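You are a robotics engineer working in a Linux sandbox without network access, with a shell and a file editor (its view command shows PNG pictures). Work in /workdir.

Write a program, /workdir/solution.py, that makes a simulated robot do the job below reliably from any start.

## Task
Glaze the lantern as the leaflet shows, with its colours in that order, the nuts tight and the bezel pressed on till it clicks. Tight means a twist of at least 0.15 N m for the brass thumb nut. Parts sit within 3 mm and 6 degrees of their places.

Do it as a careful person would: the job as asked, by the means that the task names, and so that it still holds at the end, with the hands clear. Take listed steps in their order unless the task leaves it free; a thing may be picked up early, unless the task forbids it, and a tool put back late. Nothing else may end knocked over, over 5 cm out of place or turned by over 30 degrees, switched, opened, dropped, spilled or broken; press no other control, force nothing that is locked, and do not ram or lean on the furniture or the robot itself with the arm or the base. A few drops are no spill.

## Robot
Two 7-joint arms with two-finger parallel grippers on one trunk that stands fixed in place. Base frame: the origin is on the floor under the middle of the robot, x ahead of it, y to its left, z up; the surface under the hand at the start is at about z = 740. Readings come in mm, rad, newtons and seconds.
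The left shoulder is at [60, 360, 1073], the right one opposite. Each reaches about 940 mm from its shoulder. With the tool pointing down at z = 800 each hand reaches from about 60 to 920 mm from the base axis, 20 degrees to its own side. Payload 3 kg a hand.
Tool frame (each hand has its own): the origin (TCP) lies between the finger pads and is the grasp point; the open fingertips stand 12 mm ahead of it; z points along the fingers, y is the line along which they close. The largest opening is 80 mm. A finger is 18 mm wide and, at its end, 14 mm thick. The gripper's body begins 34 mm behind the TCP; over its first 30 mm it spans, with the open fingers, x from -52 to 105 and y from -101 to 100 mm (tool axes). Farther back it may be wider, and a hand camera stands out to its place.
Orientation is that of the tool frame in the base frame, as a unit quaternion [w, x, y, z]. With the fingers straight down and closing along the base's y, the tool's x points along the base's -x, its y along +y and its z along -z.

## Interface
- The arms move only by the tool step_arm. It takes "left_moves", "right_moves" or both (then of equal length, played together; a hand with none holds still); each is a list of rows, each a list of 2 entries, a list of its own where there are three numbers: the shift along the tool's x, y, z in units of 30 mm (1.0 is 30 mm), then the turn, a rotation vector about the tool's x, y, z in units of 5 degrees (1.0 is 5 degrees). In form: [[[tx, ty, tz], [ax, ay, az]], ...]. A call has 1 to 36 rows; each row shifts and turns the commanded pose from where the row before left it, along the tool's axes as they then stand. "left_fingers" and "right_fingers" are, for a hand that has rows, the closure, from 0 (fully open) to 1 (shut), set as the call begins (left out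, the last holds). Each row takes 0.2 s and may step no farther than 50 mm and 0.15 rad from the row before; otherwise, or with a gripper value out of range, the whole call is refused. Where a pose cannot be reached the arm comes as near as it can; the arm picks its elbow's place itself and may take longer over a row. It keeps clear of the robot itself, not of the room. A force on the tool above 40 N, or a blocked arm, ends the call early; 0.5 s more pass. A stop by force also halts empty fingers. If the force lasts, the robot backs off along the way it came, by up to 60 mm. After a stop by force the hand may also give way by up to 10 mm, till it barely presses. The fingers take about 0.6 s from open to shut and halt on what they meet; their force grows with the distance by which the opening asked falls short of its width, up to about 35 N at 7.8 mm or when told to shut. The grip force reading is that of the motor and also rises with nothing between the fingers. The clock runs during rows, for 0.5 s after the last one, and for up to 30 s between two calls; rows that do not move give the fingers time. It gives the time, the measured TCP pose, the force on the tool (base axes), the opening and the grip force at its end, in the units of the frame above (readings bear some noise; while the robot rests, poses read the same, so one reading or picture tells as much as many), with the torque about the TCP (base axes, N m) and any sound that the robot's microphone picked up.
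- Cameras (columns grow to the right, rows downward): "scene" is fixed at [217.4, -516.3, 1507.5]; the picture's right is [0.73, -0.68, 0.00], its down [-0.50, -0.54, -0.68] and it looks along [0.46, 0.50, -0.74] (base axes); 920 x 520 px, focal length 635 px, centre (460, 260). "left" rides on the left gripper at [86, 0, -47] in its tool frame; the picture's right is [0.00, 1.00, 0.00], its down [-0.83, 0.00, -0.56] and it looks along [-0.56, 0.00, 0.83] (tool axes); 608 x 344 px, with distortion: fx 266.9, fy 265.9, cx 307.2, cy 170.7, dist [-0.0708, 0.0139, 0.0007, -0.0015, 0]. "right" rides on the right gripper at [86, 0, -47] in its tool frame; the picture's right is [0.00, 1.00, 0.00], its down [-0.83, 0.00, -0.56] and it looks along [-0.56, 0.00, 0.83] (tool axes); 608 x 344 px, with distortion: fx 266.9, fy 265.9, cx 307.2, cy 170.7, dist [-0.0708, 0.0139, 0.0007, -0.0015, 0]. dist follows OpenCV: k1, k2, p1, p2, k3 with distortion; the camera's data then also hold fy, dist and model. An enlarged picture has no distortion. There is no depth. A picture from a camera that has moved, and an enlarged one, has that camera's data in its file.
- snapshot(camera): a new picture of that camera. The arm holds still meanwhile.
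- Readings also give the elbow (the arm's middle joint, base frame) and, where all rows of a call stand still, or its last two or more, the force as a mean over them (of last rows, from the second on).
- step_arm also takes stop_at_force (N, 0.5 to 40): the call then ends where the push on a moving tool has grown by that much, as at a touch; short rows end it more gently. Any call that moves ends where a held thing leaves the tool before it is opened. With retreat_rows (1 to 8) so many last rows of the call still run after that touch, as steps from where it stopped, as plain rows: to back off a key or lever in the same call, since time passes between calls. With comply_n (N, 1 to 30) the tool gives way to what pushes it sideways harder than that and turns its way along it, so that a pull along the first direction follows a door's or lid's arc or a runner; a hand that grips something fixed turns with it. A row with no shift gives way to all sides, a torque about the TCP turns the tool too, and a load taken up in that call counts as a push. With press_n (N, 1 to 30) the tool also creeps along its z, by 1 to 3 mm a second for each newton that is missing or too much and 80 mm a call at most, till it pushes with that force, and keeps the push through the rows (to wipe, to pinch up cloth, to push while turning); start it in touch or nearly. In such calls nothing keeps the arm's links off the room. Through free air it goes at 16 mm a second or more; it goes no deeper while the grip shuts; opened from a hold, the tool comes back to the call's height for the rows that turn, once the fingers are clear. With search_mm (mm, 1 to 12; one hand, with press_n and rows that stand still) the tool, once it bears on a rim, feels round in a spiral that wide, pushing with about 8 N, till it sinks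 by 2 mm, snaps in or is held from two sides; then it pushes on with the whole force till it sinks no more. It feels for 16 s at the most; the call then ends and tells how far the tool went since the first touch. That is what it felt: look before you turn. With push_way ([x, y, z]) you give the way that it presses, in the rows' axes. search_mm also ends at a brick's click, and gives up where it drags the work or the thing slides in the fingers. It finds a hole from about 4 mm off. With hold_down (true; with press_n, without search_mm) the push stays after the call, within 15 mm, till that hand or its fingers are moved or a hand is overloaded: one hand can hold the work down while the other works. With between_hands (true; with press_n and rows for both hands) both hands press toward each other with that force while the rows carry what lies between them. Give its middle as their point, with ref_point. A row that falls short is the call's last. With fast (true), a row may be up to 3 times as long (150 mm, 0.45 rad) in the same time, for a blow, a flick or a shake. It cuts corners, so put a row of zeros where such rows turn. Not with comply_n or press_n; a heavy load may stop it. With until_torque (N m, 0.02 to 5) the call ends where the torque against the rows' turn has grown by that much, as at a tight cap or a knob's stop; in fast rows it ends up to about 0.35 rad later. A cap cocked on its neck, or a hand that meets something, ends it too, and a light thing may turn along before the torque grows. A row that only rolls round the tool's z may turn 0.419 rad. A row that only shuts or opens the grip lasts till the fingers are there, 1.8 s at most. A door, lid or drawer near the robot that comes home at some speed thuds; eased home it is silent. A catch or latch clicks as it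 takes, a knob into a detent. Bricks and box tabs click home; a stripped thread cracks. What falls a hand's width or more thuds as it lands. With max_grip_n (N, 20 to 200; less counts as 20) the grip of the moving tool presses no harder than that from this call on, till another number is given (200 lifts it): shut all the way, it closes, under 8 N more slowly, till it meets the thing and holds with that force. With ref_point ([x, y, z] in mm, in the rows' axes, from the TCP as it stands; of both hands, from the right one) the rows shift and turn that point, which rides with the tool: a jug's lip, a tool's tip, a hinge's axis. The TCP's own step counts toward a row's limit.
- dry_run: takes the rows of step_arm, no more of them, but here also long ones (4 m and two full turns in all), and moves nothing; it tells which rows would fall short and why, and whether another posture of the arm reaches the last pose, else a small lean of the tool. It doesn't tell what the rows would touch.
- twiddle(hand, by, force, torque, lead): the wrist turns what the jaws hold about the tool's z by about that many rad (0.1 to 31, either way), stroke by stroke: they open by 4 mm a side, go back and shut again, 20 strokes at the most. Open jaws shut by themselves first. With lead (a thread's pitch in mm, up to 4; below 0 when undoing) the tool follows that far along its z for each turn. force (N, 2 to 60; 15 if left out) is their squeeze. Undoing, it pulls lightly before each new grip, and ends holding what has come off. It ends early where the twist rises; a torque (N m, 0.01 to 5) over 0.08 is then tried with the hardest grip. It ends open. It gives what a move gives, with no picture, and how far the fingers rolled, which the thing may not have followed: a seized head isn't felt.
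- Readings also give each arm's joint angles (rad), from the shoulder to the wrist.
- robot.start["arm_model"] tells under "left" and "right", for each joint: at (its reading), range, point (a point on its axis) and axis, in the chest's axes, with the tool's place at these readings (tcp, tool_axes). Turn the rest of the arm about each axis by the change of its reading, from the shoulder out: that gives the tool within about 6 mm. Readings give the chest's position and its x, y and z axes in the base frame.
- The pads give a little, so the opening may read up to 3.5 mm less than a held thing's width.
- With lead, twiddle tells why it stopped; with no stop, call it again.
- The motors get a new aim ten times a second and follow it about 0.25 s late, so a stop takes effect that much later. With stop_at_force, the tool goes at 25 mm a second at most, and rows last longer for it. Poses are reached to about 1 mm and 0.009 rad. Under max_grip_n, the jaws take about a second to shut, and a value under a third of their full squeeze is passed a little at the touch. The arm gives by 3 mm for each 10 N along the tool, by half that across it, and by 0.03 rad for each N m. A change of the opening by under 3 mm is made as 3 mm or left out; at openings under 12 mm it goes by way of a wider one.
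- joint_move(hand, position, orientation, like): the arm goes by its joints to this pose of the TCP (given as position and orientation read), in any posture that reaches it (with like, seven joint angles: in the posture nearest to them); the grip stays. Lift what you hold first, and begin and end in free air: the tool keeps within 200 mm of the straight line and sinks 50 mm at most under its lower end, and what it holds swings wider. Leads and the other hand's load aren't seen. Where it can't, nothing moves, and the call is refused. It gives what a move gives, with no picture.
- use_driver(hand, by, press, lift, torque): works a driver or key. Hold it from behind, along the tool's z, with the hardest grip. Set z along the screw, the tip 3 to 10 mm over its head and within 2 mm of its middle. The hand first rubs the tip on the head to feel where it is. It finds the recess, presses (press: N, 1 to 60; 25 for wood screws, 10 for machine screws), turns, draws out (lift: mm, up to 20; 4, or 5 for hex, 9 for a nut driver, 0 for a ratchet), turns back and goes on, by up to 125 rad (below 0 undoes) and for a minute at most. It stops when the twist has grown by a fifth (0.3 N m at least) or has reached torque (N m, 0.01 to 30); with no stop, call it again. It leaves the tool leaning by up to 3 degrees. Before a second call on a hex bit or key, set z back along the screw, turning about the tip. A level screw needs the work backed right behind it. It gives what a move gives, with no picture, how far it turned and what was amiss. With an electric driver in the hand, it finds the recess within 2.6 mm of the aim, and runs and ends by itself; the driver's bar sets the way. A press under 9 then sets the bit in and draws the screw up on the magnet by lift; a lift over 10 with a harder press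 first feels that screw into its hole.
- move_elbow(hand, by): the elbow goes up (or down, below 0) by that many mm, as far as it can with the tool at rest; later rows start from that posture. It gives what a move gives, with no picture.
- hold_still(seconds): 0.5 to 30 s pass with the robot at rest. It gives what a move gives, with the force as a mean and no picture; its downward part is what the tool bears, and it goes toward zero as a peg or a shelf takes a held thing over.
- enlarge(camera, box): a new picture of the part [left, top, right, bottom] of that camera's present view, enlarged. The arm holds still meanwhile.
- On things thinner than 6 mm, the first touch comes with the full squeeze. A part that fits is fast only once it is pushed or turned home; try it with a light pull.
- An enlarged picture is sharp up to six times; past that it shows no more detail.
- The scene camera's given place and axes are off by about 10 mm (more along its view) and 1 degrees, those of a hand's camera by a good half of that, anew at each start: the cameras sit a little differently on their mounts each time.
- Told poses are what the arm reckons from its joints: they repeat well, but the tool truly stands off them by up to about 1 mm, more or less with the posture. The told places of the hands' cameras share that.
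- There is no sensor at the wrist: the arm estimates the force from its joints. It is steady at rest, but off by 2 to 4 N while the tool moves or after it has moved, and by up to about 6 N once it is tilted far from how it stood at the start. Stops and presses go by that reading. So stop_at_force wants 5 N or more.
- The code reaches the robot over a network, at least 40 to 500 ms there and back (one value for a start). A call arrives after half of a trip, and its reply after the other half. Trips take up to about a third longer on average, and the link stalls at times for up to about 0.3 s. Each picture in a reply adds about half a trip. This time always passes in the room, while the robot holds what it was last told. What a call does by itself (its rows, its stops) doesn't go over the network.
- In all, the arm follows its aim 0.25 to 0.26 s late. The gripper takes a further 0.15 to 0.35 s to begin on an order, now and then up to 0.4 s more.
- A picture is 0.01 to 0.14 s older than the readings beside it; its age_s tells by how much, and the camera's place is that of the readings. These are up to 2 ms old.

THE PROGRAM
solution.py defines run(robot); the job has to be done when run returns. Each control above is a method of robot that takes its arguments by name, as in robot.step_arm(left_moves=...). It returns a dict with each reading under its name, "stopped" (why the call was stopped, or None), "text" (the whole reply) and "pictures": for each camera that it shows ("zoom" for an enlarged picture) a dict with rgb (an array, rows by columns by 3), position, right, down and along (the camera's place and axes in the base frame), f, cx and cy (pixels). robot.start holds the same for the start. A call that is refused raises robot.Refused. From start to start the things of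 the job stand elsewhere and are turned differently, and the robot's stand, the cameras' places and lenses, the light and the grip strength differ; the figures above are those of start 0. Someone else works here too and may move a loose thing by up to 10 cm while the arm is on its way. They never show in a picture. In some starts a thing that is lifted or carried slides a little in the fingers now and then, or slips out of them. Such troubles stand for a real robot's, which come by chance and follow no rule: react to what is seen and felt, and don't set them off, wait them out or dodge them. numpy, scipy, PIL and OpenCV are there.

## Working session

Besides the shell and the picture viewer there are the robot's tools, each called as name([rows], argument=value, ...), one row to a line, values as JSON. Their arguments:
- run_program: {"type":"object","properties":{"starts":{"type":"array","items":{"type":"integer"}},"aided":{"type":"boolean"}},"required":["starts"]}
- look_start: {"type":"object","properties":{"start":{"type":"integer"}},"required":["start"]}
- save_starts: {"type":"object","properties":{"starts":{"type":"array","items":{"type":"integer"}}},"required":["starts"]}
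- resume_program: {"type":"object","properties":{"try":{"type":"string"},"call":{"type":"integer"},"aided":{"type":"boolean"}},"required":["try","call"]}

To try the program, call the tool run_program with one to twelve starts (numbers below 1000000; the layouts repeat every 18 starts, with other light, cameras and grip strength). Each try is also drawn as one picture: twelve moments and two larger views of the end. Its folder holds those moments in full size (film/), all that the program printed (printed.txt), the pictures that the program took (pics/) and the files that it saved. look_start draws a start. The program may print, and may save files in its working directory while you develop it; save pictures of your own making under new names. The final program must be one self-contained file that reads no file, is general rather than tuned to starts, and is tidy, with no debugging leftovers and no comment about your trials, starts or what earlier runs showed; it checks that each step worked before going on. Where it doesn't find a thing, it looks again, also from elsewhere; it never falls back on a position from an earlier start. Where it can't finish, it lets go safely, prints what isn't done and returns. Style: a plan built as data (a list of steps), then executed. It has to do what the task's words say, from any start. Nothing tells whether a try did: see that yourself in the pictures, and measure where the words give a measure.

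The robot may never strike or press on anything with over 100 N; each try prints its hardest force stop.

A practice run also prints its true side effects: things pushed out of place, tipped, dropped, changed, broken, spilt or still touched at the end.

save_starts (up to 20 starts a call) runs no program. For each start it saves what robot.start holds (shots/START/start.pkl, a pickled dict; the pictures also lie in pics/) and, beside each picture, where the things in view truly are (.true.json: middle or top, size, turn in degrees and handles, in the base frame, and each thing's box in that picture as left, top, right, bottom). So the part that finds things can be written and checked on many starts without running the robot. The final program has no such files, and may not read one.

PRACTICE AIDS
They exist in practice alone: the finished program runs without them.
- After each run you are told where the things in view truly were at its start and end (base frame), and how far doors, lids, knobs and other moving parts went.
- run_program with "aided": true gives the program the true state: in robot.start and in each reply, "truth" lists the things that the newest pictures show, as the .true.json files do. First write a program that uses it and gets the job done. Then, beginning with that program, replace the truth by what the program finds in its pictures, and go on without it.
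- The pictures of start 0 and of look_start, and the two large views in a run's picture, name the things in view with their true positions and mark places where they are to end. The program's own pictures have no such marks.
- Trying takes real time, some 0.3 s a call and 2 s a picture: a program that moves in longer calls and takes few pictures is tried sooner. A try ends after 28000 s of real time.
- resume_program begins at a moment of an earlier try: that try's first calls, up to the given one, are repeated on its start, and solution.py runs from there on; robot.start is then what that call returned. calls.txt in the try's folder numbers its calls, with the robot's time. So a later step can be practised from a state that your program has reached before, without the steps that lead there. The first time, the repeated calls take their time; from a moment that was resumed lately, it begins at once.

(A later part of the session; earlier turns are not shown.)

```bash
cd /workdir/dev; ls -la; wc -l s*.py trace.py; cat build.sh; cat s0_head.py s1_geom.py s2_kit.py
```

```text
total 292
drwxr-xr-x 3 agent agent  4096 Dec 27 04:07 .
drwxr-xr-x 8 agent agent  4096 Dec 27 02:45 ..
-rw-r--r-- 1 agent agent  2009 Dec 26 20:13 ba0.py
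-rw-r--r-- 1 agent agent  3349 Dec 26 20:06 base.py
-rwxr-xr-x 1 agent agent   531 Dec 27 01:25 build.sh
-rw-r--r-- 1 agent agent  2113 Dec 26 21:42 cal009.pkl
-rw-r--r-- 1 agent agent  5180 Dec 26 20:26 core0.py
-rw-r--r-- 1 agent agent  1922 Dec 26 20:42 dbg.py
-rw-r--r-- 1 agent agent  1011 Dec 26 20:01 e1.py
-rw-r--r-- 1 agent agent  1973 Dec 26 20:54 e10.py
-rw-r--r-- 1 agent agent  1808 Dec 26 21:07 e11.py
-rw-r--r-- 1 agent agent  1327 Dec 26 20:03 e2.py
-rw-r--r-- 1 agent agent  1913 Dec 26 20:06 e3.py
-rw-r--r-- 1 agent agent  1227 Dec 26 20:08 e4.py
-rw-r--r-- 1 agent agent  1226 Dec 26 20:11 e5.py
-rw-r--r-- 1 agent agent   881 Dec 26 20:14 e6.py
-rw-r--r-- 1 agent agent  1238 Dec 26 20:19 e7.py
-rw-r--r-- 1 agent agent  1672 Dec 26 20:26 e8.py
-rw-r--r-- 1 agent agent  4283 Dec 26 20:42 e9.py
-rw-r--r-- 1 agent agent   519 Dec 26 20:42 ids.py
-rw-r--r-- 1 agent agent  1647 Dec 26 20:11 kin.py
-rw-r--r-- 1 agent agent  1247 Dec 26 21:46 layout.py
-rwxr-xr-x 1 agent agent   377 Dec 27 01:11 lg.sh
-rw-r--r-- 1 agent agent  2095 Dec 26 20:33 m1.py
-rw-r--r-- 1 agent agent  3891 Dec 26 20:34 m2.py
-rw-r--r-- 1 agent agent  7051 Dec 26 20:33 meas.py
-rw-r--r-- 1 agent agent   444 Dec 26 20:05 mont.py
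-rw-r--r-- 1 agent agent  1689 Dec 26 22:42 off.py
drwxr-xr-x 2 agent agent  4096 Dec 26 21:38 old
-rw-r--r-- 1 agent agent  1613 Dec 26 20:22 ortho.py
-rw-r--r-- 1 agent agent  1310 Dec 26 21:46 p1.py
-rw-r--r-- 1 agent agent   837 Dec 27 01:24 p2.py
-rw-r--r-- 1 agent agent   850 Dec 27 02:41 p3.py
-rw-r--r-- 1 agent agent   338 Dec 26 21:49 s0_head.py
-rw-r--r-- 1 agent agent  2869 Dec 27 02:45 s1_geom.py
-rw-r--r-- 1 agent agent  5150 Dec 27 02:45 s2_kit.py
-rw-r--r-- 1 agent agent 13488 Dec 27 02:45 s3_see.py
-rw-r--r-- 1 agent agent  8371 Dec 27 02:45 s4_arm.py
-rw-r--r-- 1 agent agent  5254 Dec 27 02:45 s5_grasp.py
-rw-r--r-- 1 agent agent 19387 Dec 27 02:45 s6_job.py
-rw-r--r-- 1 agent agent  1031 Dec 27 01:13 st1.py
-rw-r--r-- 1 agent agent   661 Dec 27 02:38 st2.py
-rw-r--r-- 1 agent agent  1722 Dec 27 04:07 st3.py
-rw-r--r-- 1 agent agent   319 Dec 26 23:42 sub.py
-rw-r--r-- 1 agent agent  1529 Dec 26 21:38 t1.py
-rw-r--r-- 1 agent agent   736 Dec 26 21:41 t2.py
-rw-r--r-- 1 agent agent  1549 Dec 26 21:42 t3.py
-rw-r--r-- 1 agent agent   972 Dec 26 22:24 t4.py
-rw-r--r-- 1 agent agent   760 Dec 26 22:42 t5.py
-rw-r--r-- 1 agent agent   659 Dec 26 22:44 t6.py
-rw-r--r-- 1 agent agent   852 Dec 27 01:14 t7.py
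-rw-r--r-- 1 agent agent  1213 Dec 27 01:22 t8.py
-rw-r--r-- 1 agent agent   847 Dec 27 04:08 tq.py
-rw-r--r-- 1 agent agent  7995 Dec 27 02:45 trace.py
-rw-r--r-- 1 agent agent   416 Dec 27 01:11 v1.py
-rw-r--r-- 1 agent agent   984 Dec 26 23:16 v2.py
    5 s0_head.py
  104 s1_geom.py
  113 s2_kit.py
  267 s3_see.py
  181 s4_arm.py
  119 s5_grasp.py
  403 s6_job.py
   19 st1.py
   13 st2.py
   23 st3.py
    4 sub.py
  123 trace.py
 1374 total
#!/bin/bash
# build.sh final | build.sh dev [STOP] [state.pkl]
cd /workdir; cat dev/s[0-9]_*.py > solution.py
if [ "$1" != final ]; then cat dev/trace.py >> solution.py; echo "STOP = ${2:-99}; SKIP = '$SKIP'.split()" >> solution.py
if [ -n "$3" ]; then python3 -c "
import pickle;b=open('$3','rb').read();print('STATE = pickle.loads(%r)'%b);import sys;print('resume at call',pickle.loads(b)['call'],file=sys.stderr)" >> solution.py; else echo "STATE = None" >> solution.py; fi; fi
python3 -c "import solution" && wc -l solution.py
"""Glazes the lantern: candle, chimney, six panes, six friezes, roof, three nuts, roundel and bezel.

The hand cameras find the parts by fitting models to edges. For each step of PLAN a grasp is chosen that fits both
at the part and at its seat; the part is measured over its seat by both cameras, lowered by feel, and checked there.
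"""
import itertools
from dataclasses import dataclass, field

import cv2
import numpy as np
from scipy.ndimage import map_coordinates
from scipy.spatial import ConvexHull
from scipy.spatial.transform import Rotation


class Trouble(Exception):
    """A step could not be done."""


# ---------------------------------------------------------------- geometry
# A pose is a 4 x 4 matrix. Lengths are in mm, angles in degrees.

def pose(place=(0, 0, 0), turn=(0, 0, 0)):
    result = np.eye(4)
    result[:3, :3] = Rotation.from_rotvec(turn, degrees=True).as_matrix()
    result[:3, 3] = place
    return result


def spin(angle):
    return pose(turn=(0, 0, angle))


def shifted(frame, by):
    return pose(by) @ frame


def raised(frame, by):
    return shifted(frame, (0, 0, by))


def inverse(frame):
    return np.linalg.inv(frame)


def carry(frame, points):
    return np.asarray(points) @ frame[:3, :3].T + frame[:3, 3]


def turn_of(frame):
    return Rotation.from_matrix(frame[:3, :3]).as_rotvec(degrees=True)


def heading(frame):
    """The turn about the vertical, read from the y axis."""
    return np.degrees(np.arctan2(-frame[0, 1], frame[1, 1]))


def wrap(angle, period=360):
    return (angle + period / 2) % period - period / 2


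def distance(a, b):
    return np.linalg.norm(a[:3, 3] - b[:3, 3])


def angle_between(a, b):
    return np.linalg.norm(turn_of(inverse(a) @ b))


def attitude(yaw, tilt=0, place=(0, 0, 0)):
    """A tool pose with the fingers down, then tilted toward the direction yaw."""
    return pose(place, (0, 0, yaw)) @ pose(turn=(0, 180 - tilt, 0))


def polar(radius, angle, z=0):
    return np.array([radius * np.cos(np.radians(angle)), radius * np.sin(np.radians(angle)), z])


def ring(radius, z, corners=36, first=0):
    return np.array([polar(radius, first + 360 * i / corners, z) for i in range(corners)])


def lathe(*profile, corners=36, first=0):
    return np.vstack([ring(radius, z, corners, first) for radius, z in profile])


def block(xs, ys, zs):
    return np.array(list(itertools.product(xs, ys, zs)), float)


class Solid:
    """A convex body."""

    def __init__(self, corners):
        self.corners = corners
        self.planes = np.unique(ConvexHull(corners).equations.round(5), axis=0)

    def contains(self, point):
        return np.all(self.planes @ np.r_[point, 1] < 0)

    def crossing(self, origins, directions, margin=0):
        """How far rays run till they enter and leave the body; a ray that misses it enters at infinity."""
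        speed = directions @ self.planes[:, :3].T
        speed = np.where(np.abs(speed) < 1e-9, 1e-9, speed)
        run = (margin - origins @ self.planes[:, :3].T - self.planes[:, 3]) / speed
        enter, leave = np.where(speed < 0, run, -np.inf).max(-1), np.where(speed > 0, run, np.inf).min(-1)
        return np.where(enter < leave, enter, np.inf), leave


# ---------------------------------------------------------------- the kit
# Each thing has its origin in the middle of its underside, z up.

POST_RING, FACE_RING = 70.0, 60.6
FLOOR, CUP_RIM, POST_TOP, STUD_TIP = 14.0, 23.0, 116.0, 126.5
PANE_TOP, ROOF_TOP = FLOOR + 70, POST_TOP + 3
NUT_PERCH, NUT_GRIP = 6, 6.5
STUDS, PLAIN_POSTS = (30, 150, 270), (90, 210, 330)

# A tint is a mix of red, green and blue in which a thing stands out from what lies behind it.
BRASS, RED, GREEN, BLUE = (.8, 0, -1.3), (1, -1, 0), (-.5, 1, -.5), (-.3, -.7, 1)
MINT, GLASS, WHITE, DARK = (-1.5, 1.5, 0), (-3, 3, 0), (-.2, 0, 1), (0, -1, 0)


@dataclass
class Hold:
    """One way to hold a thing: the fingertips reach down to tip, or at least to highest."""
    width: float
    tip: float
    highest: float
    yaws: tuple = (0,)
    shifts: tuple = (0,)
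    drop: float = 6
    play: float = 9
    release: float = 8
    sway: float = 3
    tilts: range = range(-45, 50, 5)

    def fits(self, gap):
        return max(.8, self.width - 4) < gap < self.width + 2


@dataclass(eq=False)
class Kind:
    """Shape, look and holds of a thing. Rims are edges within its outline, each with a tint of its own."""
    name: str
    bodies: list
    tint: tuple = DARK
    holds: list = ()
    rims: list = ()
    symmetry: float = 0
    rests: float = 0

    def __post_init__(self):
        self.solids = [Solid(corners) for corners in self.bodies]


@dataclass(eq=False)
class Thing:
    kind: Kind
    pose: np.ndarray
    fitted: bool = False

    def corners(self):
        return carry(self.pose, np.vstack(self.kind.bodies))

    def middle(self):
        return self.corners().mean(0)

    def contains(self, point):
        return any(solid.contains(carry(inverse(self.pose), point)) for solid in self.kind.solids)


def hexagon(*profile):
    return lathe(*profile, corners=6, first=30)


def plate(name, height, tint, came=0):
    """A pane or a frieze. The dark lead came on the lower edge of a frieze shows as a notch."""
    holds = [Hold(3, height - 14, height - 11, (90,), (0, -6, 6, -12, 12, -18, 18), 25),
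             Hold(60, height - 9, height - 7, drop=62, play=6)]
    feet = [block((-1.5, 1.5), (22.4 * way, 30 * way), (0, came + 1)) for way in (-1, 1) if came]
    return Kind(name, [block((-1.5, 1.5), (-30, 30), (came, height)), *feet], tint, holds, symmetry=180)


def posts():
    for angle in STUDS + PLAIN_POSTS:
        foot = polar(POST_RING, angle)
        yield lathe((4.5, FLOOR), (4.5, POST_TOP), corners=12) + foot
        for side in (120, -120):
            groove = np.vstack([block((0, 10.4), (-3.4, 3.4), (FLOOR,)), block((0, 10.4), (-4.25, 4.25), (POST_TOP,))])
            yield carry(pose(foot, (0, 0, angle + side)), groove)


STUD_SET = Kind("studs", [lathe((3, POST_TOP), (3, STUD_TIP - 1), (2.1, STUD_TIP), corners=12) + polar(POST_RING, angle)
                          for angle in STUDS], BRASS)
HOLE_SET = Kind("holes", [], rims=[(ring(3.5, 3, 12) + polar(POST_RING, angle), DARK) for angle in STUDS])
FRAME = Kind("frame", [hexagon((89.3, 0), (89.3, 7)), hexagon((84, 0), (84, FLOOR)), *posts(), *STUD_SET.bodies],
             BRASS, symmetry=120)
CANDLE = Kind("candle", [lathe((18, 0), (18, 74), (16.5, 75.5))], WHITE, [Hold(36, 60, 64)])
CHIMNEY = Kind("chimney", [lathe((25.5, 0), (25.5, 94.5))], GLASS, [Hold(51, 75, 83)], [(ring(25.5, 94.5), GLASS)])
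ORANGE_PANE, GREEN_PANE = plate("orange pane", 70, RED), plate("green pane", 70, GREEN)
BLUE_PANE, FRIEZE = plate("blue pane", 70, BLUE), plate("frieze", 30, WHITE, 4)
ROOF = Kind("roof", [hexagon((87.4, 0), (87.4, 3)), hexagon((56, 3), (31, 21)), lathe((25.5, 20), (25.5, 38))], MINT,
            [Hold(51, 25, 30, tuple(range(0, 120, 15)), drop=2)], HOLE_SET.rims, symmetry=120)
NUT = Kind("nut", [lathe((10, 0), (11, 1), (11, 13.5), (8.7, 16))], BRASS,
           [Hold(22, 2, 5, play=6, release=5.5, sway=.4, tilts=range(0, 30, 5))])
ROUNDEL = Kind("roundel", [lathe((22.5, 0), (22.5, 4.3))], RED, [Hold(45, .5, 2, drop=8)], rests=18)
BEZEL = Kind("bezel", [lathe((29.6, 0), (29.6, 19.3))], BRASS, [Hold(59, 5, 10, drop=0, play=8)])
PARTS = {ROOF: 1, ORANGE_PANE: 2, GREEN_PANE: 2, BLUE_PANE: 2, CANDLE: 1, FRIEZE: 6, BEZEL: 1, ROUNDEL: 1, NUT: 3,
         CHIMNEY: 1}

# The board, and the room behind it where the leaflet leans, in the axes of the frame as it first stands.
SURROUNDINGS = Kind("surroundings", [block((-900, 900), (-900, 900), (-300, 0)),
                                     np.vstack([block((126, 400), (-240, 240), (0,)), block((245, 400), (-240, 240), (255,))])])
FINGER = Kind("finger", [block((-9, 9), (0, 14.5), (-5, 12.3)),
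                         np.vstack([block((-9, 9), (0, 14.5), (-5,)), block((-11, 11), (0, 26), (-22, -36))])])
HAND = Kind("hand", [np.vstack([block((-19, 19), (-101, 101), (-34,)), block((-32, 32), (-101, 101), (-110,))]),
                     block((-52, -30), (-16, 16), (-81, -45)), block((19, 112), (-12, 12), (-83, -49))])
HOLDER = Kind("holder", [block((-10, 10), (22 * way, 41 * way), (0, 14)) for way in (-1, 1)])
SHUT_PADS = Kind("pads", [], rims=[(block((9,), (-9.4, 9.4), (-6, 9.6)), DARK)])
```

```bash
cd /workdir/dev; cat s3_see.py
```

```text
# ---------------------------------------------------------------- seeing
# A thing is measured by laying the outline of its model on the edges in one or more pictures.

MARK_SPACING, MARK_ERROR = 4, .4
FAINT, CLEAR = 3, 10
RECOGNISED, SEEN = .62, .22
TILE = 44


@dataclass(eq=False)
class Offset:
    """How far a camera truly is from where it is told to be, in its own axes."""
    pose: np.ndarray = field(default_factory=pose)


def camera_pose(picture):
    axes = np.column_stack([picture[key] for key in ("right", "down", "along", "position")])
    return np.vstack([axes, (0, 0, 0, 1)])


class View:
    """An undistorted picture from a hand. The mount is shared by all its pictures, the slack is this one's own."""

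    def __init__(self, picture, mount, fingers):
        self.image = cv2.GaussianBlur(picture["rgb"].astype(np.float32), (0, 0), .8)
        self.size = np.array(self.image.shape[1::-1])
        self.told, self.mount, self.slack = camera_pose(picture), mount, Offset()
        self.focal, self.centre = picture["f"], np.array([picture["cx"], picture["cy"]]) - .5
        self.fingers, self.tinted = fingers, {}

    def camera(self):
        return self.told @ self.mount.pose @ self.slack.pose

    def pixels(self, local):
        return self.centre + self.focal * local[..., :2] / local[..., 2:]

    def rays(self, pixels):
        return np.c_[(pixels - self.centre) / self.focal, np.ones(len(pixels))] @ self.camera()[:3, :3].T

    def shows(self, pixels, border=4):
        return np.all((pixels > border) & (pixels < self.size - 1 - border), axis=-1)

    def scale(self, point):
        """Pixels per mm at this point."""
        return self.focal / max(carry(inverse(self.camera()), point)[2], 30)

    def shade(self, tint, pixels):
        if tint not in self.tinted:
            self.tinted[tint] = self.image @ np.float32(tint)
        x, y = np.rint(np.clip(pixels, 0, self.size - 1)).astype(int).T
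        return self.tinted[tint][y, x].T


@dataclass
class Marks:
    """Points on the edges of a thing: in its axes, in the picture, and the outward direction there."""
    points: np.ndarray
    pixels: np.ndarray
    normals: np.ndarray
    tints: np.ndarray
    weights: np.ndarray
    solids: np.ndarray

    def only(self, chosen):
        return Marks(*(values[chosen] for values in vars(self).values()))

    def __len__(self):
        return len(self.points)


def outline(view, thing, most=None):
    """Marks all round the solids and rims of the thing, as far as they lie within the picture."""
    into_view = inverse(view.camera()) @ thing.pose
    loops = [(corners, thing.kind.tint, index) for index, corners in enumerate(thing.kind.bodies)]
    parts = [[np.empty((0, *width))] for width in ((3,), (2,), (2,), (3,), (), ())]
    for corners, tint, index in (loops + [(corners, tint, -1) for corners, tint in thing.kind.rims])[:most]:
        local = carry(into_view, corners)
        if local[:, 2].min() < 15:
            continue
        pixels = view.pixels(local)
        first = cv2.convexHull(pixels.astype(np.float32), returnPoints=False)[:, 0]
        second = np.roll(first, -1)
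        sides = pixels[second] - pixels[first]
        lengths = np.hypot(*sides.T)
        ends = np.cumsum(lengths)
        along = np.arange(MARK_SPACING / 2, ends[-1], MARK_SPACING)
        side = np.searchsorted(ends, along)
        share = ((ends[side] - along) / lengths[side])[:, None]
        points = share * corners[first[side]] + (1 - share) * corners[second[side]]
        values = (points, view.pixels(carry(into_view, points)), sides[side, ::-1] * (1, -1) / lengths[side, None],
                  np.tile(tint, (len(side), 1)), np.bincount(side)[side] ** -.5, np.full(len(side), index))
        for part, value in zip(parts, values):
            part.append(value)
    marks = Marks(*map(np.concatenate, parts))
    return marks.only(view.shows(marks.pixels))


def visible(view, thing, scene):
    """The marks that nothing hides and that have something else than the thing itself behind them."""
    marks = outline(view, thing)
    camera, on_rim = view.camera(), marks.solids < 0
    depths = carry(inverse(camera) @ thing.pose, marks.points)[:, 2]
    rays = view.rays(marks.pixels + np.where(on_rim, 0, 2.5)[:, None] * marks.normals)
    nearest, own = np.full(len(marks), np.inf), np.zeros(len(marks), bool)
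    for other in {thing, *view.fingers, *(each for each in scene if each.kind is not SURROUNDINGS)}:
        back = inverse(other.pose)
        origin, directions = carry(back, camera[:3, 3]), rays @ back[:3, :3].T
        for index, solid in enumerate(other.kind.solids):
            enter, leave = solid.crossing(origin, directions, 1.5 * (other.kind is FINGER))
            nearer = (enter < nearest) & (leave > 0) & ~((other is thing) & (marks.solids == index))
            nearest, own = np.where(nearer, enter, nearest), np.where(nearer, other is thing, own)
    return marks.only((nearest > depths - 1.5) & (on_rim | ~own))


def best_shift(view, marks, tint, reach):
    """The shift in the picture, up to reach pixels, that lays the marks best on edges; and how well, up to 1."""
    marks = marks.only(np.linspace(0, len(marks) - 1, min(len(marks), 60)).astype(int))
    step = max(1.5, reach / 12)
    offsets = np.arange(-reach, reach + step / 2, step)
    shifts = np.stack(np.meshgrid(offsets, offsets), -1).reshape(-1, 2)
    inner, outer = (view.shade(tint, marks.pixels + shifts[:, None] + way * step * marks.normals) for way in (-1, 1))
    scores = np.tanh((inner - outer) / (2 * CLEAR)).mean(1)
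    best = np.argmax(scores - .03 * np.hypot(*shifts.T) / reach)
    return shifts[best], scores[best]


def edges(view, marks, span, shift=np.zeros(2)):
    """How many pixels outside each mark its edge lies, and how clear that edge is, from 0 to 1."""
    steps = np.arange(-np.ceil(span) - 1, np.ceil(span) + 1.1, .5)
    x, y = np.moveaxis((marks.pixels + shift)[:, None] + steps[:, None] * marks.normals[:, None], -1, 0)
    profile = sum(map_coordinates(view.image[..., i], [y, x], order=1, mode="nearest") * marks.tints[:, i, None]
                  for i in range(3))
    fall = profile[:, :-2] - profile[:, 2:]
    best = (fall * np.exp(-.5 * (steps[1:-1] / span) ** 2))[:, 1:-1].argmax(1) + 1
    before, peak, after = (fall[np.arange(len(marks)), best + i] for i in (-1, 0, 1))
    found = (peak > FAINT) & (peak >= before) & (peak >= after)
    out = steps[best + 1] + .25 * (after - before) / np.maximum(2 * peak - before - after, 1e-6)
    return found * (out + marks.normals @ shift), found * np.minimum(peak / CLEAR, 1)


def support(views, thing, scene, within=.8):
    """The share of the thing's visible outline that lies on edges."""
    total, count = 0, 0
    for view in views:
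        marks, span = visible(view, thing, scene), max(1.5, within * view.scale(thing.pose[:3, 3]))
        out, clear = edges(view, marks, span)
        total, count = total + clear[np.abs(out) <= span].sum(), count + len(marks)
    return total / max(count, 12)


def contrast(view, thing, scene):
    """How well the thing stands out from what lies round it, up to 1."""
    marks, step = visible(view, thing, scene), max(2, 3 * view.scale(thing.pose[:3, 3]))
    marks = marks.only(marks.solids >= 0)
    outer, *inner = (view.shade(thing.kind.tint, marks.pixels + out * step * marks.normals) for out in (1, -.5, -1, -1.5))
    return np.tanh((np.max(inner, 0) - outer) / (2 * CLEAR)).sum() / max(len(marks), 12)


def as_is(item, spread):
    """The belief that the item is where it is now, give or take three lengths and three angles."""
    return {item: (item.pose, np.maximum(spread, 1e-3))}


def equations(view, thing, scene, items, reach, span):
    """For each mark: how it moves with the items, how far it has to move (mm), and its weight."""
    marks, scale = visible(view, thing, scene), view.scale(thing.pose[:3, 3])
    shift = best_shift(view, marks, thing.kind.tint, reach * scale)[0] if reach and len(marks) else np.zeros(2)
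    out, clear = edges(view, marks, max(2.5, span * scale), shift)
    into_view = inverse(view.camera()) @ thing.pose
    local = carry(into_view, marks.points)
    across = np.c_[marks.normals, -(marks.normals * local[:, :2]).sum(1) / local[:, 2]]
    own = across @ into_view[:3, :3]
    slopes = np.zeros((len(marks), len(items), 6))
    for index, item in enumerate(items):
        if item is thing:
            slopes[:, index] = np.c_[own, np.radians(np.cross(marks.points, own))]
        elif item in (view.mount, view.slack):
            slopes[:, index] = -np.c_[across, np.radians(np.cross(local, across))]
    return slopes.reshape(len(marks), 6 * len(items)), out * local[:, 2] / view.focal, clear * marks.weights


def fit(sightings, beliefs, scene, reach=0, spans=(4, 3, 2, 1.2, 1)):
    """Moves the items of the beliefs till each (view, thing) agrees. Outlines may at first be off by reach mm."""
    items = list(beliefs)
    firmness = np.concatenate([beliefs[item][1] for item in items]) ** -2.0
    for span in spans:
        slopes, misses, weights = map(np.concatenate, zip(*(equations(view, thing, scene, items, reach, span)
                                                            for view, thing in sightings)))
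        strays = [inverse(beliefs[item][0]) @ item.pose for item in items]
        stray = np.concatenate([np.r_[off[:3, 3], turn_of(off)] for off in strays])
        left, reach = np.zeros(len(misses)), 0
        for _ in range(10):
            trust = weights / MARK_ERROR ** 2 / (1 + (3 * left / span) ** 2) ** 2
            step = np.linalg.solve(slopes.T @ (slopes * trust[:, None]) + np.diag(firmness),
                                   slopes.T @ (trust * misses) - firmness * stray)
            left = misses - slopes @ step
        for item, move in zip(items, step.reshape(-1, 6)):
            item.pose = item.pose @ pose(move[:3], move[3:])


def standing(thing, shift=10, turn=10, rise=.5):
    """The belief that the thing stands upright about where it is now."""
    return as_is(thing, (shift, shift, rise, 0, 0, turn if thing.kind.symmetry else 0))


def guesses(view, kind, level, places):
    """Upright things of the kind that the view may show near the places, the likeliest first."""
    found, eye = [], view.camera()[:3, 3]
    patch = np.array(list(itertools.product(np.linspace(-1, 1, 25), repeat=2)))
    for x, y in places:
        middle = np.array([x, y, level + kind.rests + kind.bodies[0][:, 2].mean()])
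        pixel, reach = view.pixels(carry(inverse(view.camera()), middle)), .6 * TILE * view.scale(middle)
        shades = view.shade(kind.tint, pixel + patch * (reach + np.ptp(kind.bodies[0][:, 0]) / 2 * view.scale(middle)))
        if not view.shows(pixel, -20) or np.ptp(shades) < 2 * CLEAR:
            continue
        tries = []
        for yaw in {0: [0], 120: range(0, 60, 6), 180: range(0, 180, 12)}[kind.symmetry]:
            thing = Thing(kind, pose((x, y, level + kind.rests), (0, 0, yaw)))
            marks = outline(view, thing, 1)
            if len(marks) < 10:
                break
            shift, score = best_shift(view, marks, kind.tint, reach)
            ray = view.rays(pixel + shift[None])[0]
            thing.pose = shifted(thing.pose, eye + ray * (middle[2] - eye[2]) / ray[2] - middle)
            tries.append((score, thing))
        found += sorted(tries, key=lambda entry: -entry[0])[:1]
    return [thing for score, thing in sorted(found, key=lambda entry: -entry[0]) if score > .25]


def tiles(low, high):
    return list(itertools.product(*(np.arange(low[i], high[i], TILE) for i in (0, 1))))


def turn_to_match(views, thing, detail, scene):
    """Of the two ways in which a hexagon with three studs or holes can stand, takes the one that the views show."""
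    others = [other for other in scene if other is not thing]
    thing.pose = max((thing.pose @ spin(turn) for turn in (0, 60)),
                     key=lambda way: support(views, Thing(detail, way), others, 1))
    thing.pose = thing.pose @ spin(wrap(heading(thing.pose), 120) - heading(thing.pose))


def apart(a, b):
    """Whether two things can both stand where they are."""
    ends = [np.sort(np.abs(np.vstack(thing.kind.bodies)).max(0)[:2]) for thing in (a, b)]
    return np.hypot(*(a.pose - b.pose)[:2, 3]) > .8 * sum(max(narrow, .6 * wide) for narrow, wide in ends)


def recognise(views, leads, count, scene):
    """Up to so many things that two views agree on and that the scene does not hold yet. Leads are lists of guesses."""
    known = [thing for thing in scene if thing.kind in PARTS or thing.kind is FRAME]
    rated = []
    for lead in leads:
        fresh = []
        for thing in lead:
            if len(fresh) < count + 3 and all(apart(thing, other) for other in known + fresh):
                fresh.append(thing)
        for thing in fresh:
            fit([(view, thing) for view in views], standing(thing), scene, spans=(5, 4, 3, 2))
            shown, share = sorted(contrast(view, thing, scene) for view in views)[-2], support(views, thing, scene)
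            if shown > RECOGNISED and share > SEEN and not any(other.contains(thing.middle()) for other in scene):
                rated.append((shown + share, thing))
    found = []
    for _, thing in sorted(rated, key=lambda entry: -entry[0]):
        if len(found) < count and all(apart(thing, other) for other in known + found):
            found.append(thing)
    return found
```

```bash
cd /workdir/dev; cat s4_arm.py s5_grasp.py
```

```text
# ---------------------------------------------------------------- the arms

FINGERTIP = 12.3
EASY_STRETCH, FULL_STRETCH = 692, 713
SWIVEL = .55
ROW_SHIFT, ROW_TURN, ROWS_A_CALL = 45, 8, 36


def skin(xs, ys, zs, step=5):
    """Points on the faces of a box."""
    axes = [np.linspace(low, high, int(np.ceil(abs(high - low) / step)) + 1) for low, high in (xs, ys, zs)]
    points = block(*axes)
    return points[np.any([np.isin(points[:, i], ends) for i, ends in enumerate((xs, ys, zs))], axis=0)]


def hand_body():
    body = skin((-19, 19), (-101, 101), (-110, -34))
    body[:, 0] *= 1 + (-34 - body[:, 2]) / 110
    return np.vstack([body[body[:, 2] > -110], skin((-52, -30), (-16, 16), (-81, -45)),
                      skin((76, 112), (-12, 12), (-83, -49)), lathe((44, -110), (44, -140), (50, -170), corners=48)])


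def finger_skin():
    points = skin((-9, 9), (0, 14.5), (-34, FINGERTIP), 4)
    points[:, 1] *= np.interp(points[:, 2], (-22, -5), (1.7, 1))
    return points


HAND_BODY, FINGER_SKIN = hand_body(), finger_skin()


def hand_points(gap):
    one = FINGER_SKIN + (0, gap / 2, 0)
    return np.vstack([HAND_BODY, one, one * (1, -1, 1)])


def arc(start, centre, now, last, row):
    """Poses on the clockwise arc from the start round an upright axis, from the pose now to the last angle."""
    axis, first = pose((*centre, 0)), wrap(heading(start) - heading(now))
    angles = np.linspace(first, last, int(abs(last - first) / row) + 2)[1:]
    return [axis @ spin(-angle) @ inverse(axis) @ start for angle in angles]


def pivot(*tools):
    """Where an upright axis stands that lies midway between the fingers at both tool poses."""
    return np.linalg.solve([tool[:2, 1] for tool in tools], [tool[:2, 1] @ tool[:2, 3] for tool in tools])


class Arm:
    def __init__(self, robot, side):
        self.robot, self.side = robot, side
        self.outward = 1 if side == "left" else -1
        self.shoulder = np.add(robot.start["arm_model"][side]["point"][0], robot.start["chest position"])
        self.read(robot.start)
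        self.aim = self.pose
        self.lens = robot.start["pictures"][side]
        self.eye, self.mount = inverse(self.pose) @ camera_pose(self.lens), Offset()

    def read(self, reply):
        w, x, y, z = reply[self.side + "_orientation"]
        self.pose = pose(reply[self.side + "_position"], Rotation.from_quat([x, y, z, w]).as_rotvec(degrees=True))
        self.gap = reply[self.side + "_finger_gap"]
        self.torque = np.array(reply[self.side + "_wrist_torque"])
        self.reply = reply

    def fingers(self):
        return [Thing(FINGER, self.pose @ spin(side) @ pose((0, self.gap / 2, 0))) for side in (0, 180)]

    def look(self, points=None, margin=12):
        """A picture of all that the camera sees, or a closer one of the points."""
        size = np.array(self.lens["rgb"].shape[1::-1])
        low, high = np.zeros(2), size
        if points is not None:
            local = carry(inverse(self.pose @ self.eye @ self.mount.pose), points)
            flat = np.clip(local[:, :2] / np.maximum(local[:, 2:], 15), -1.3, 1.3)
            flat *= 1 + self.lens["dist"][0] * (flat ** 2).sum(1, keepdims=True)
            pixels = flat * self.lens["f"] + (self.lens["cx"], self.lens["cy"])
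            half = size / 2 * np.clip(max((np.ptp(pixels, axis=0) + 2 * margin) / size), 1 / 5, 1)
            middle = np.clip((pixels.min(0) + pixels.max(0)) / 2, half, size - half)
            low, high = middle - half, middle + half
        reply = self.robot.enlarge(camera=self.side, box=np.rint([*low, *high]).astype(int).tolist())
        return View(reply["pictures"]["zoom"], self.mount, self.fingers())

    def viewpoint(self, target, yaw, tilt, away):
        """The tool pose at which the camera looks at the target from so far away."""
        tool = attitude(yaw, tilt)
        return shifted(tool, target - carry(tool @ self.eye, (0, 0, away)))

    def bearing(self, place):
        x, y, _ = place - self.shoulder
        return np.degrees(np.arctan2(y, x))

    def stretch(self, tool):
        """How far the wrist is from the shoulder at this tool pose."""
        x, y, z = (tool[:3, 3] - self.shoulder) @ tool[:3, :3]
        return np.hypot(np.hypot(x, y) - 88, z - 207)

    def easy_yaw(self, tool):
        return self.bearing(tool[:3, 3]) - 45 * self.outward

    def twist(self, tool):
        """How far the last joint is from the middle of its range at this tool pose."""
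        return wrap(heading(tool) - self.easy_yaw(tool))

    def strain(self, tool):
        """What a pose costs the arm; infinite where it is out of reach."""
        stretch, twist = self.stretch(tool), abs(self.twist(tool))
        if stretch > FULL_STRETCH or twist > 150:
            return np.inf
        return .5 * max(0, stretch - EASY_STRETCH) + .015 * twist + .1 * max(0, twist - 120)

    def within_reach(self, tool, stretch=FULL_STRETCH):
        while self.stretch(tool) > stretch:
            tool = shifted(tool, polar(-3, self.bearing(tool[:3, 3])))
        return tool

    def line(self, start, end, step=ROW_SHIFT):
        """Poses along a straight line, with the wrist turning the way round that its last joint allows."""
        yaw0, yaw1 = (self.easy_yaw(tool) + self.twist(tool) for tool in (start, end))
        first = spin(-yaw0) @ pose(turn=turn_of(start))
        lean = turn_of(inverse(first) @ spin(-yaw1) @ end)
        rows = np.ceil(max(1e-6, distance(start, end) / step, (np.linalg.norm(lean) + abs(yaw1 - yaw0)) / ROW_TURN))
        return [pose((1 - t) * start[:3, 3] + t * end[:3, 3], (0, 0, (1 - t) * yaw0 + t * yaw1))
                @ first @ pose(turn=t * lean) for t in np.arange(1, rows + 1) / rows]

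    def route(self, start, end, height):
        """Up to the given height, across and down again."""
        over_start, over_end = (raised(tool, max(0, height - tool[2, 3])) for tool in (start, end))
        across = [self.within_reach(tool) for tool in self.line(over_start, over_end, ROW_SHIFT - 8)]
        way = [start]
        for tool in [over_start] + across + [end]:
            if not np.allclose(tool, way[-1]):
                way += self.line(way[-1], tool)
        return way[1:]

    def follow(self, way, gap=None, **guards):
        """Runs along the poses and tells whether the hand got to the last one."""
        if gap is not None:
            guards[self.side + "_fingers"] = float(np.clip(1 - gap / 80, 0, 1))
        for first in range(0, len(way), ROWS_A_CALL):
            part = way[first:first + ROWS_A_CALL]
            steps = [inverse(a) @ b for a, b in zip([self.aim] + part, part)]
            rows = [[(step[:3, 3] / 30).tolist(), (turn_of(step) / 5).tolist()] for step in steps]
            self.read(self.robot.step_arm(**{self.side + "_moves": rows}, **guards))
            ended = not self.reply["stopped"] and max(distance(self.pose, part[-1]), angle_between(self.pose, part[-1])) < 6
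            self.aim = part[-1] if ended else self.pose
            if not ended:
                return False
        return True

    def move(self, tool, step=ROW_SHIFT):
        """Moves the hand through free air; tells whether it got there."""
        arrived = self.follow(self.line(self.aim, tool, step))
        self.settle()
        return arrived

    def feel(self, tool, step, force):
        """Moves the hand till it touches something; tells whether the way was free."""
        return self.follow(self.line(self.aim, tool, step), stop_at_force=force)

    def settle(self):
        """Rows count from the last aim, which a stop leaves unknown; in free air the reading tells where it is."""
        off = inverse(self.aim) @ self.pose
        share = np.clip(distance(self.aim, self.pose) / 1.5, .3, 1)
        self.aim = self.aim @ pose(share * off[:3, 3], share * turn_of(off))

    def lift_elbow(self):
        """Left to itself the elbow sinks, till a joint comes to its end."""
        if abs(self.reply[self.side + "_joint angles"][2]) > SWIVEL:
            self.read(self.robot.move_elbow(hand=self.side, by=150))

    def grip(self, gap):
        self.follow([self.aim], gap)

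    def holds_fast(self):
        """Tries what the fingers hold with a light pull."""
        before = self.pose
        self.follow(self.line(self.aim, raised(before, 4), 3))
        return (self.pose - before)[2, 3] < 2


# ---------------------------------------------------------------- choosing a grasp

ROOM = 1.8
STROKE_STEP, LONGEST_STROKE = 5, 150


class Obstacles:
    def __init__(self, things):
        self.solids = [Solid(carry(thing.pose, corners)) for thing in things for corners in thing.kind.bodies]
        self.low = np.array([solid.corners.min(0) for solid in self.solids]) - ROOM
        self.high = np.array([solid.corners.max(0) for solid in self.solids]) + ROOM
        self.low[:, 2] = -np.inf

    def lift(self, points):
        """How far the points must rise to be clear of everything, and to stay so on their way up."""
        need = 0.0
        for i in np.flatnonzero(np.all((self.low < points.max(0)) & (self.high > points.min(0)), axis=1)):
            near = points[points[:, 2] < self.high[i, 2] - need]
            near = near[np.all((near > self.low[i]) & (near < self.high[i]), axis=1)]
            enter, leave = self.solids[i].crossing(near, np.array([0, 0, 1]), ROOM)
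            need = leave[enter < np.inf].max(initial=need)
        return need


def grasp_pose(hold, yaw, tilt, shift):
    """The tool in the axes of the thing. A tilted hand holds with the lower corner of its pads."""
    on_pad = (float(np.clip(tilt / 6, -5, 5)), 0, FINGERTIP)
    return attitude(yaw, tilt, polar(shift, yaw, hold.tip)) @ inverse(pose(on_pad))


@dataclass
class Stance:
    """One of the equal turns of a thing, with what it costs the hand to hold it so."""
    cost: float = np.inf
    turn: float = 0
    lift: float = 0
    stroke: float = 0


@dataclass
class Transfer:
    """How one thing gets from where it stands to its seat."""
    cost: float
    arm: Arm
    thing: Thing
    hold: Hold
    grasp: np.ndarray
    picking: Stance
    placing: Stance

    def pick_pose(self):
        return self.thing.pose @ spin(self.picking.turn) @ self.grasp


def best_stance(arm, grasp, place, symmetry, rise, hand, obstacles, allowed):
    """The cheapest way to hold a thing at the place, if the hand may stay higher by the allowed lift."""
    best = Stance()
    tools = {turn: place @ spin(turn) @ grasp for turn in range(0, 360, symmetry or 15)}
    strains = {turn: max(arm.strain(tool), arm.strain(raised(tool, rise))) for turn, tool in tools.items()}
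    for turn in sorted(tools, key=strains.get):
        if strains[turn] >= best.cost:
            break
        lift = obstacles.lift(carry(tools[turn], hand))
        if lift <= allowed and strains[turn] + 2 * lift < best.cost:
            best = Stance(strains[turn] + 2 * lift, turn, lift)
    return best


def best_stroke(arm, grasp, place, hand, obstacles):
    """The stance from which the hand can turn the thing at the place farthest clockwise."""
    best, strains = Stance(), []
    for turn in range(-180, 360, STROKE_STEP):
        tool = place @ spin(turn) @ grasp
        strain = max(arm.strain(tool), arm.strain(raised(tool, 20)))
        free = strain < np.inf and obstacles.lift(carry(tool, hand)) == 0
        strains = strains + [strain] if free else []
        for count in range(7, min(len(strains), LONGEST_STROKE // STROKE_STEP + 1) + 1):
            stroke = STROKE_STEP * (count - 1)
            cost = max(strains[-count:]) + 2000 / stroke
            if cost < best.cost:
                best = Stance(cost, turn, 0, stroke)
    return best


def best_transfer(arms, things, seat, entry, scene):
    """The easiest way to bring one of the things to the seat, or None."""
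    kind, best = things[0].kind, None
    around = {thing: Obstacles([other for other in scene if other is not thing]) for thing in things}
    lantern = Obstacles([other for other in scene if other not in things])
    ways = [(.25 * abs(tilt) + .2 * abs(shift), hold, yaw, tilt, shift)
            for hold in kind.holds for yaw in hold.yaws for tilt in hold.tilts for shift in hold.shifts]
    for (cost, hold, *way), arm in itertools.product(sorted(ways, key=lambda way: way[0]), arms):
        if best and cost >= best.cost:
            break
        wide, narrow = hand_points(hold.width + 2 * hold.play), hand_points(hold.width + hold.release)
        low_grasp = grasp_pose(hold, *way)

        def placing_with(grasp):
            if kind is NUT:
                return best_stroke(arm, low_grasp, raised(seat, NUT_GRIP - hold.tip), narrow, lantern)
            return best_stance(arm, grasp, seat, kind.symmetry, entry + 20, narrow, lantern, hold.drop)

        if kind is not NUT and placing_with(raised(low_grasp, hold.highest - hold.tip)).cost == np.inf:
            continue
        placings = {}
        for thing in things:
            picking = best_stance(arm, low_grasp, thing.pose, kind.symmetry, 100, wide, around[thing],
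                                  hold.highest - hold.tip)
            if picking.cost == np.inf:
                continue
            grasp = raised(low_grasp, picking.lift)
            if picking.lift not in placings:
                placings[picking.lift] = placing_with(grasp)
            placing = placings[picking.lift]
            if cost + picking.cost + placing.cost < (best.cost if best else np.inf):
                best = Transfer(cost + picking.cost + placing.cost, arm, thing, hold, grasp, picking, placing)
    return best
```

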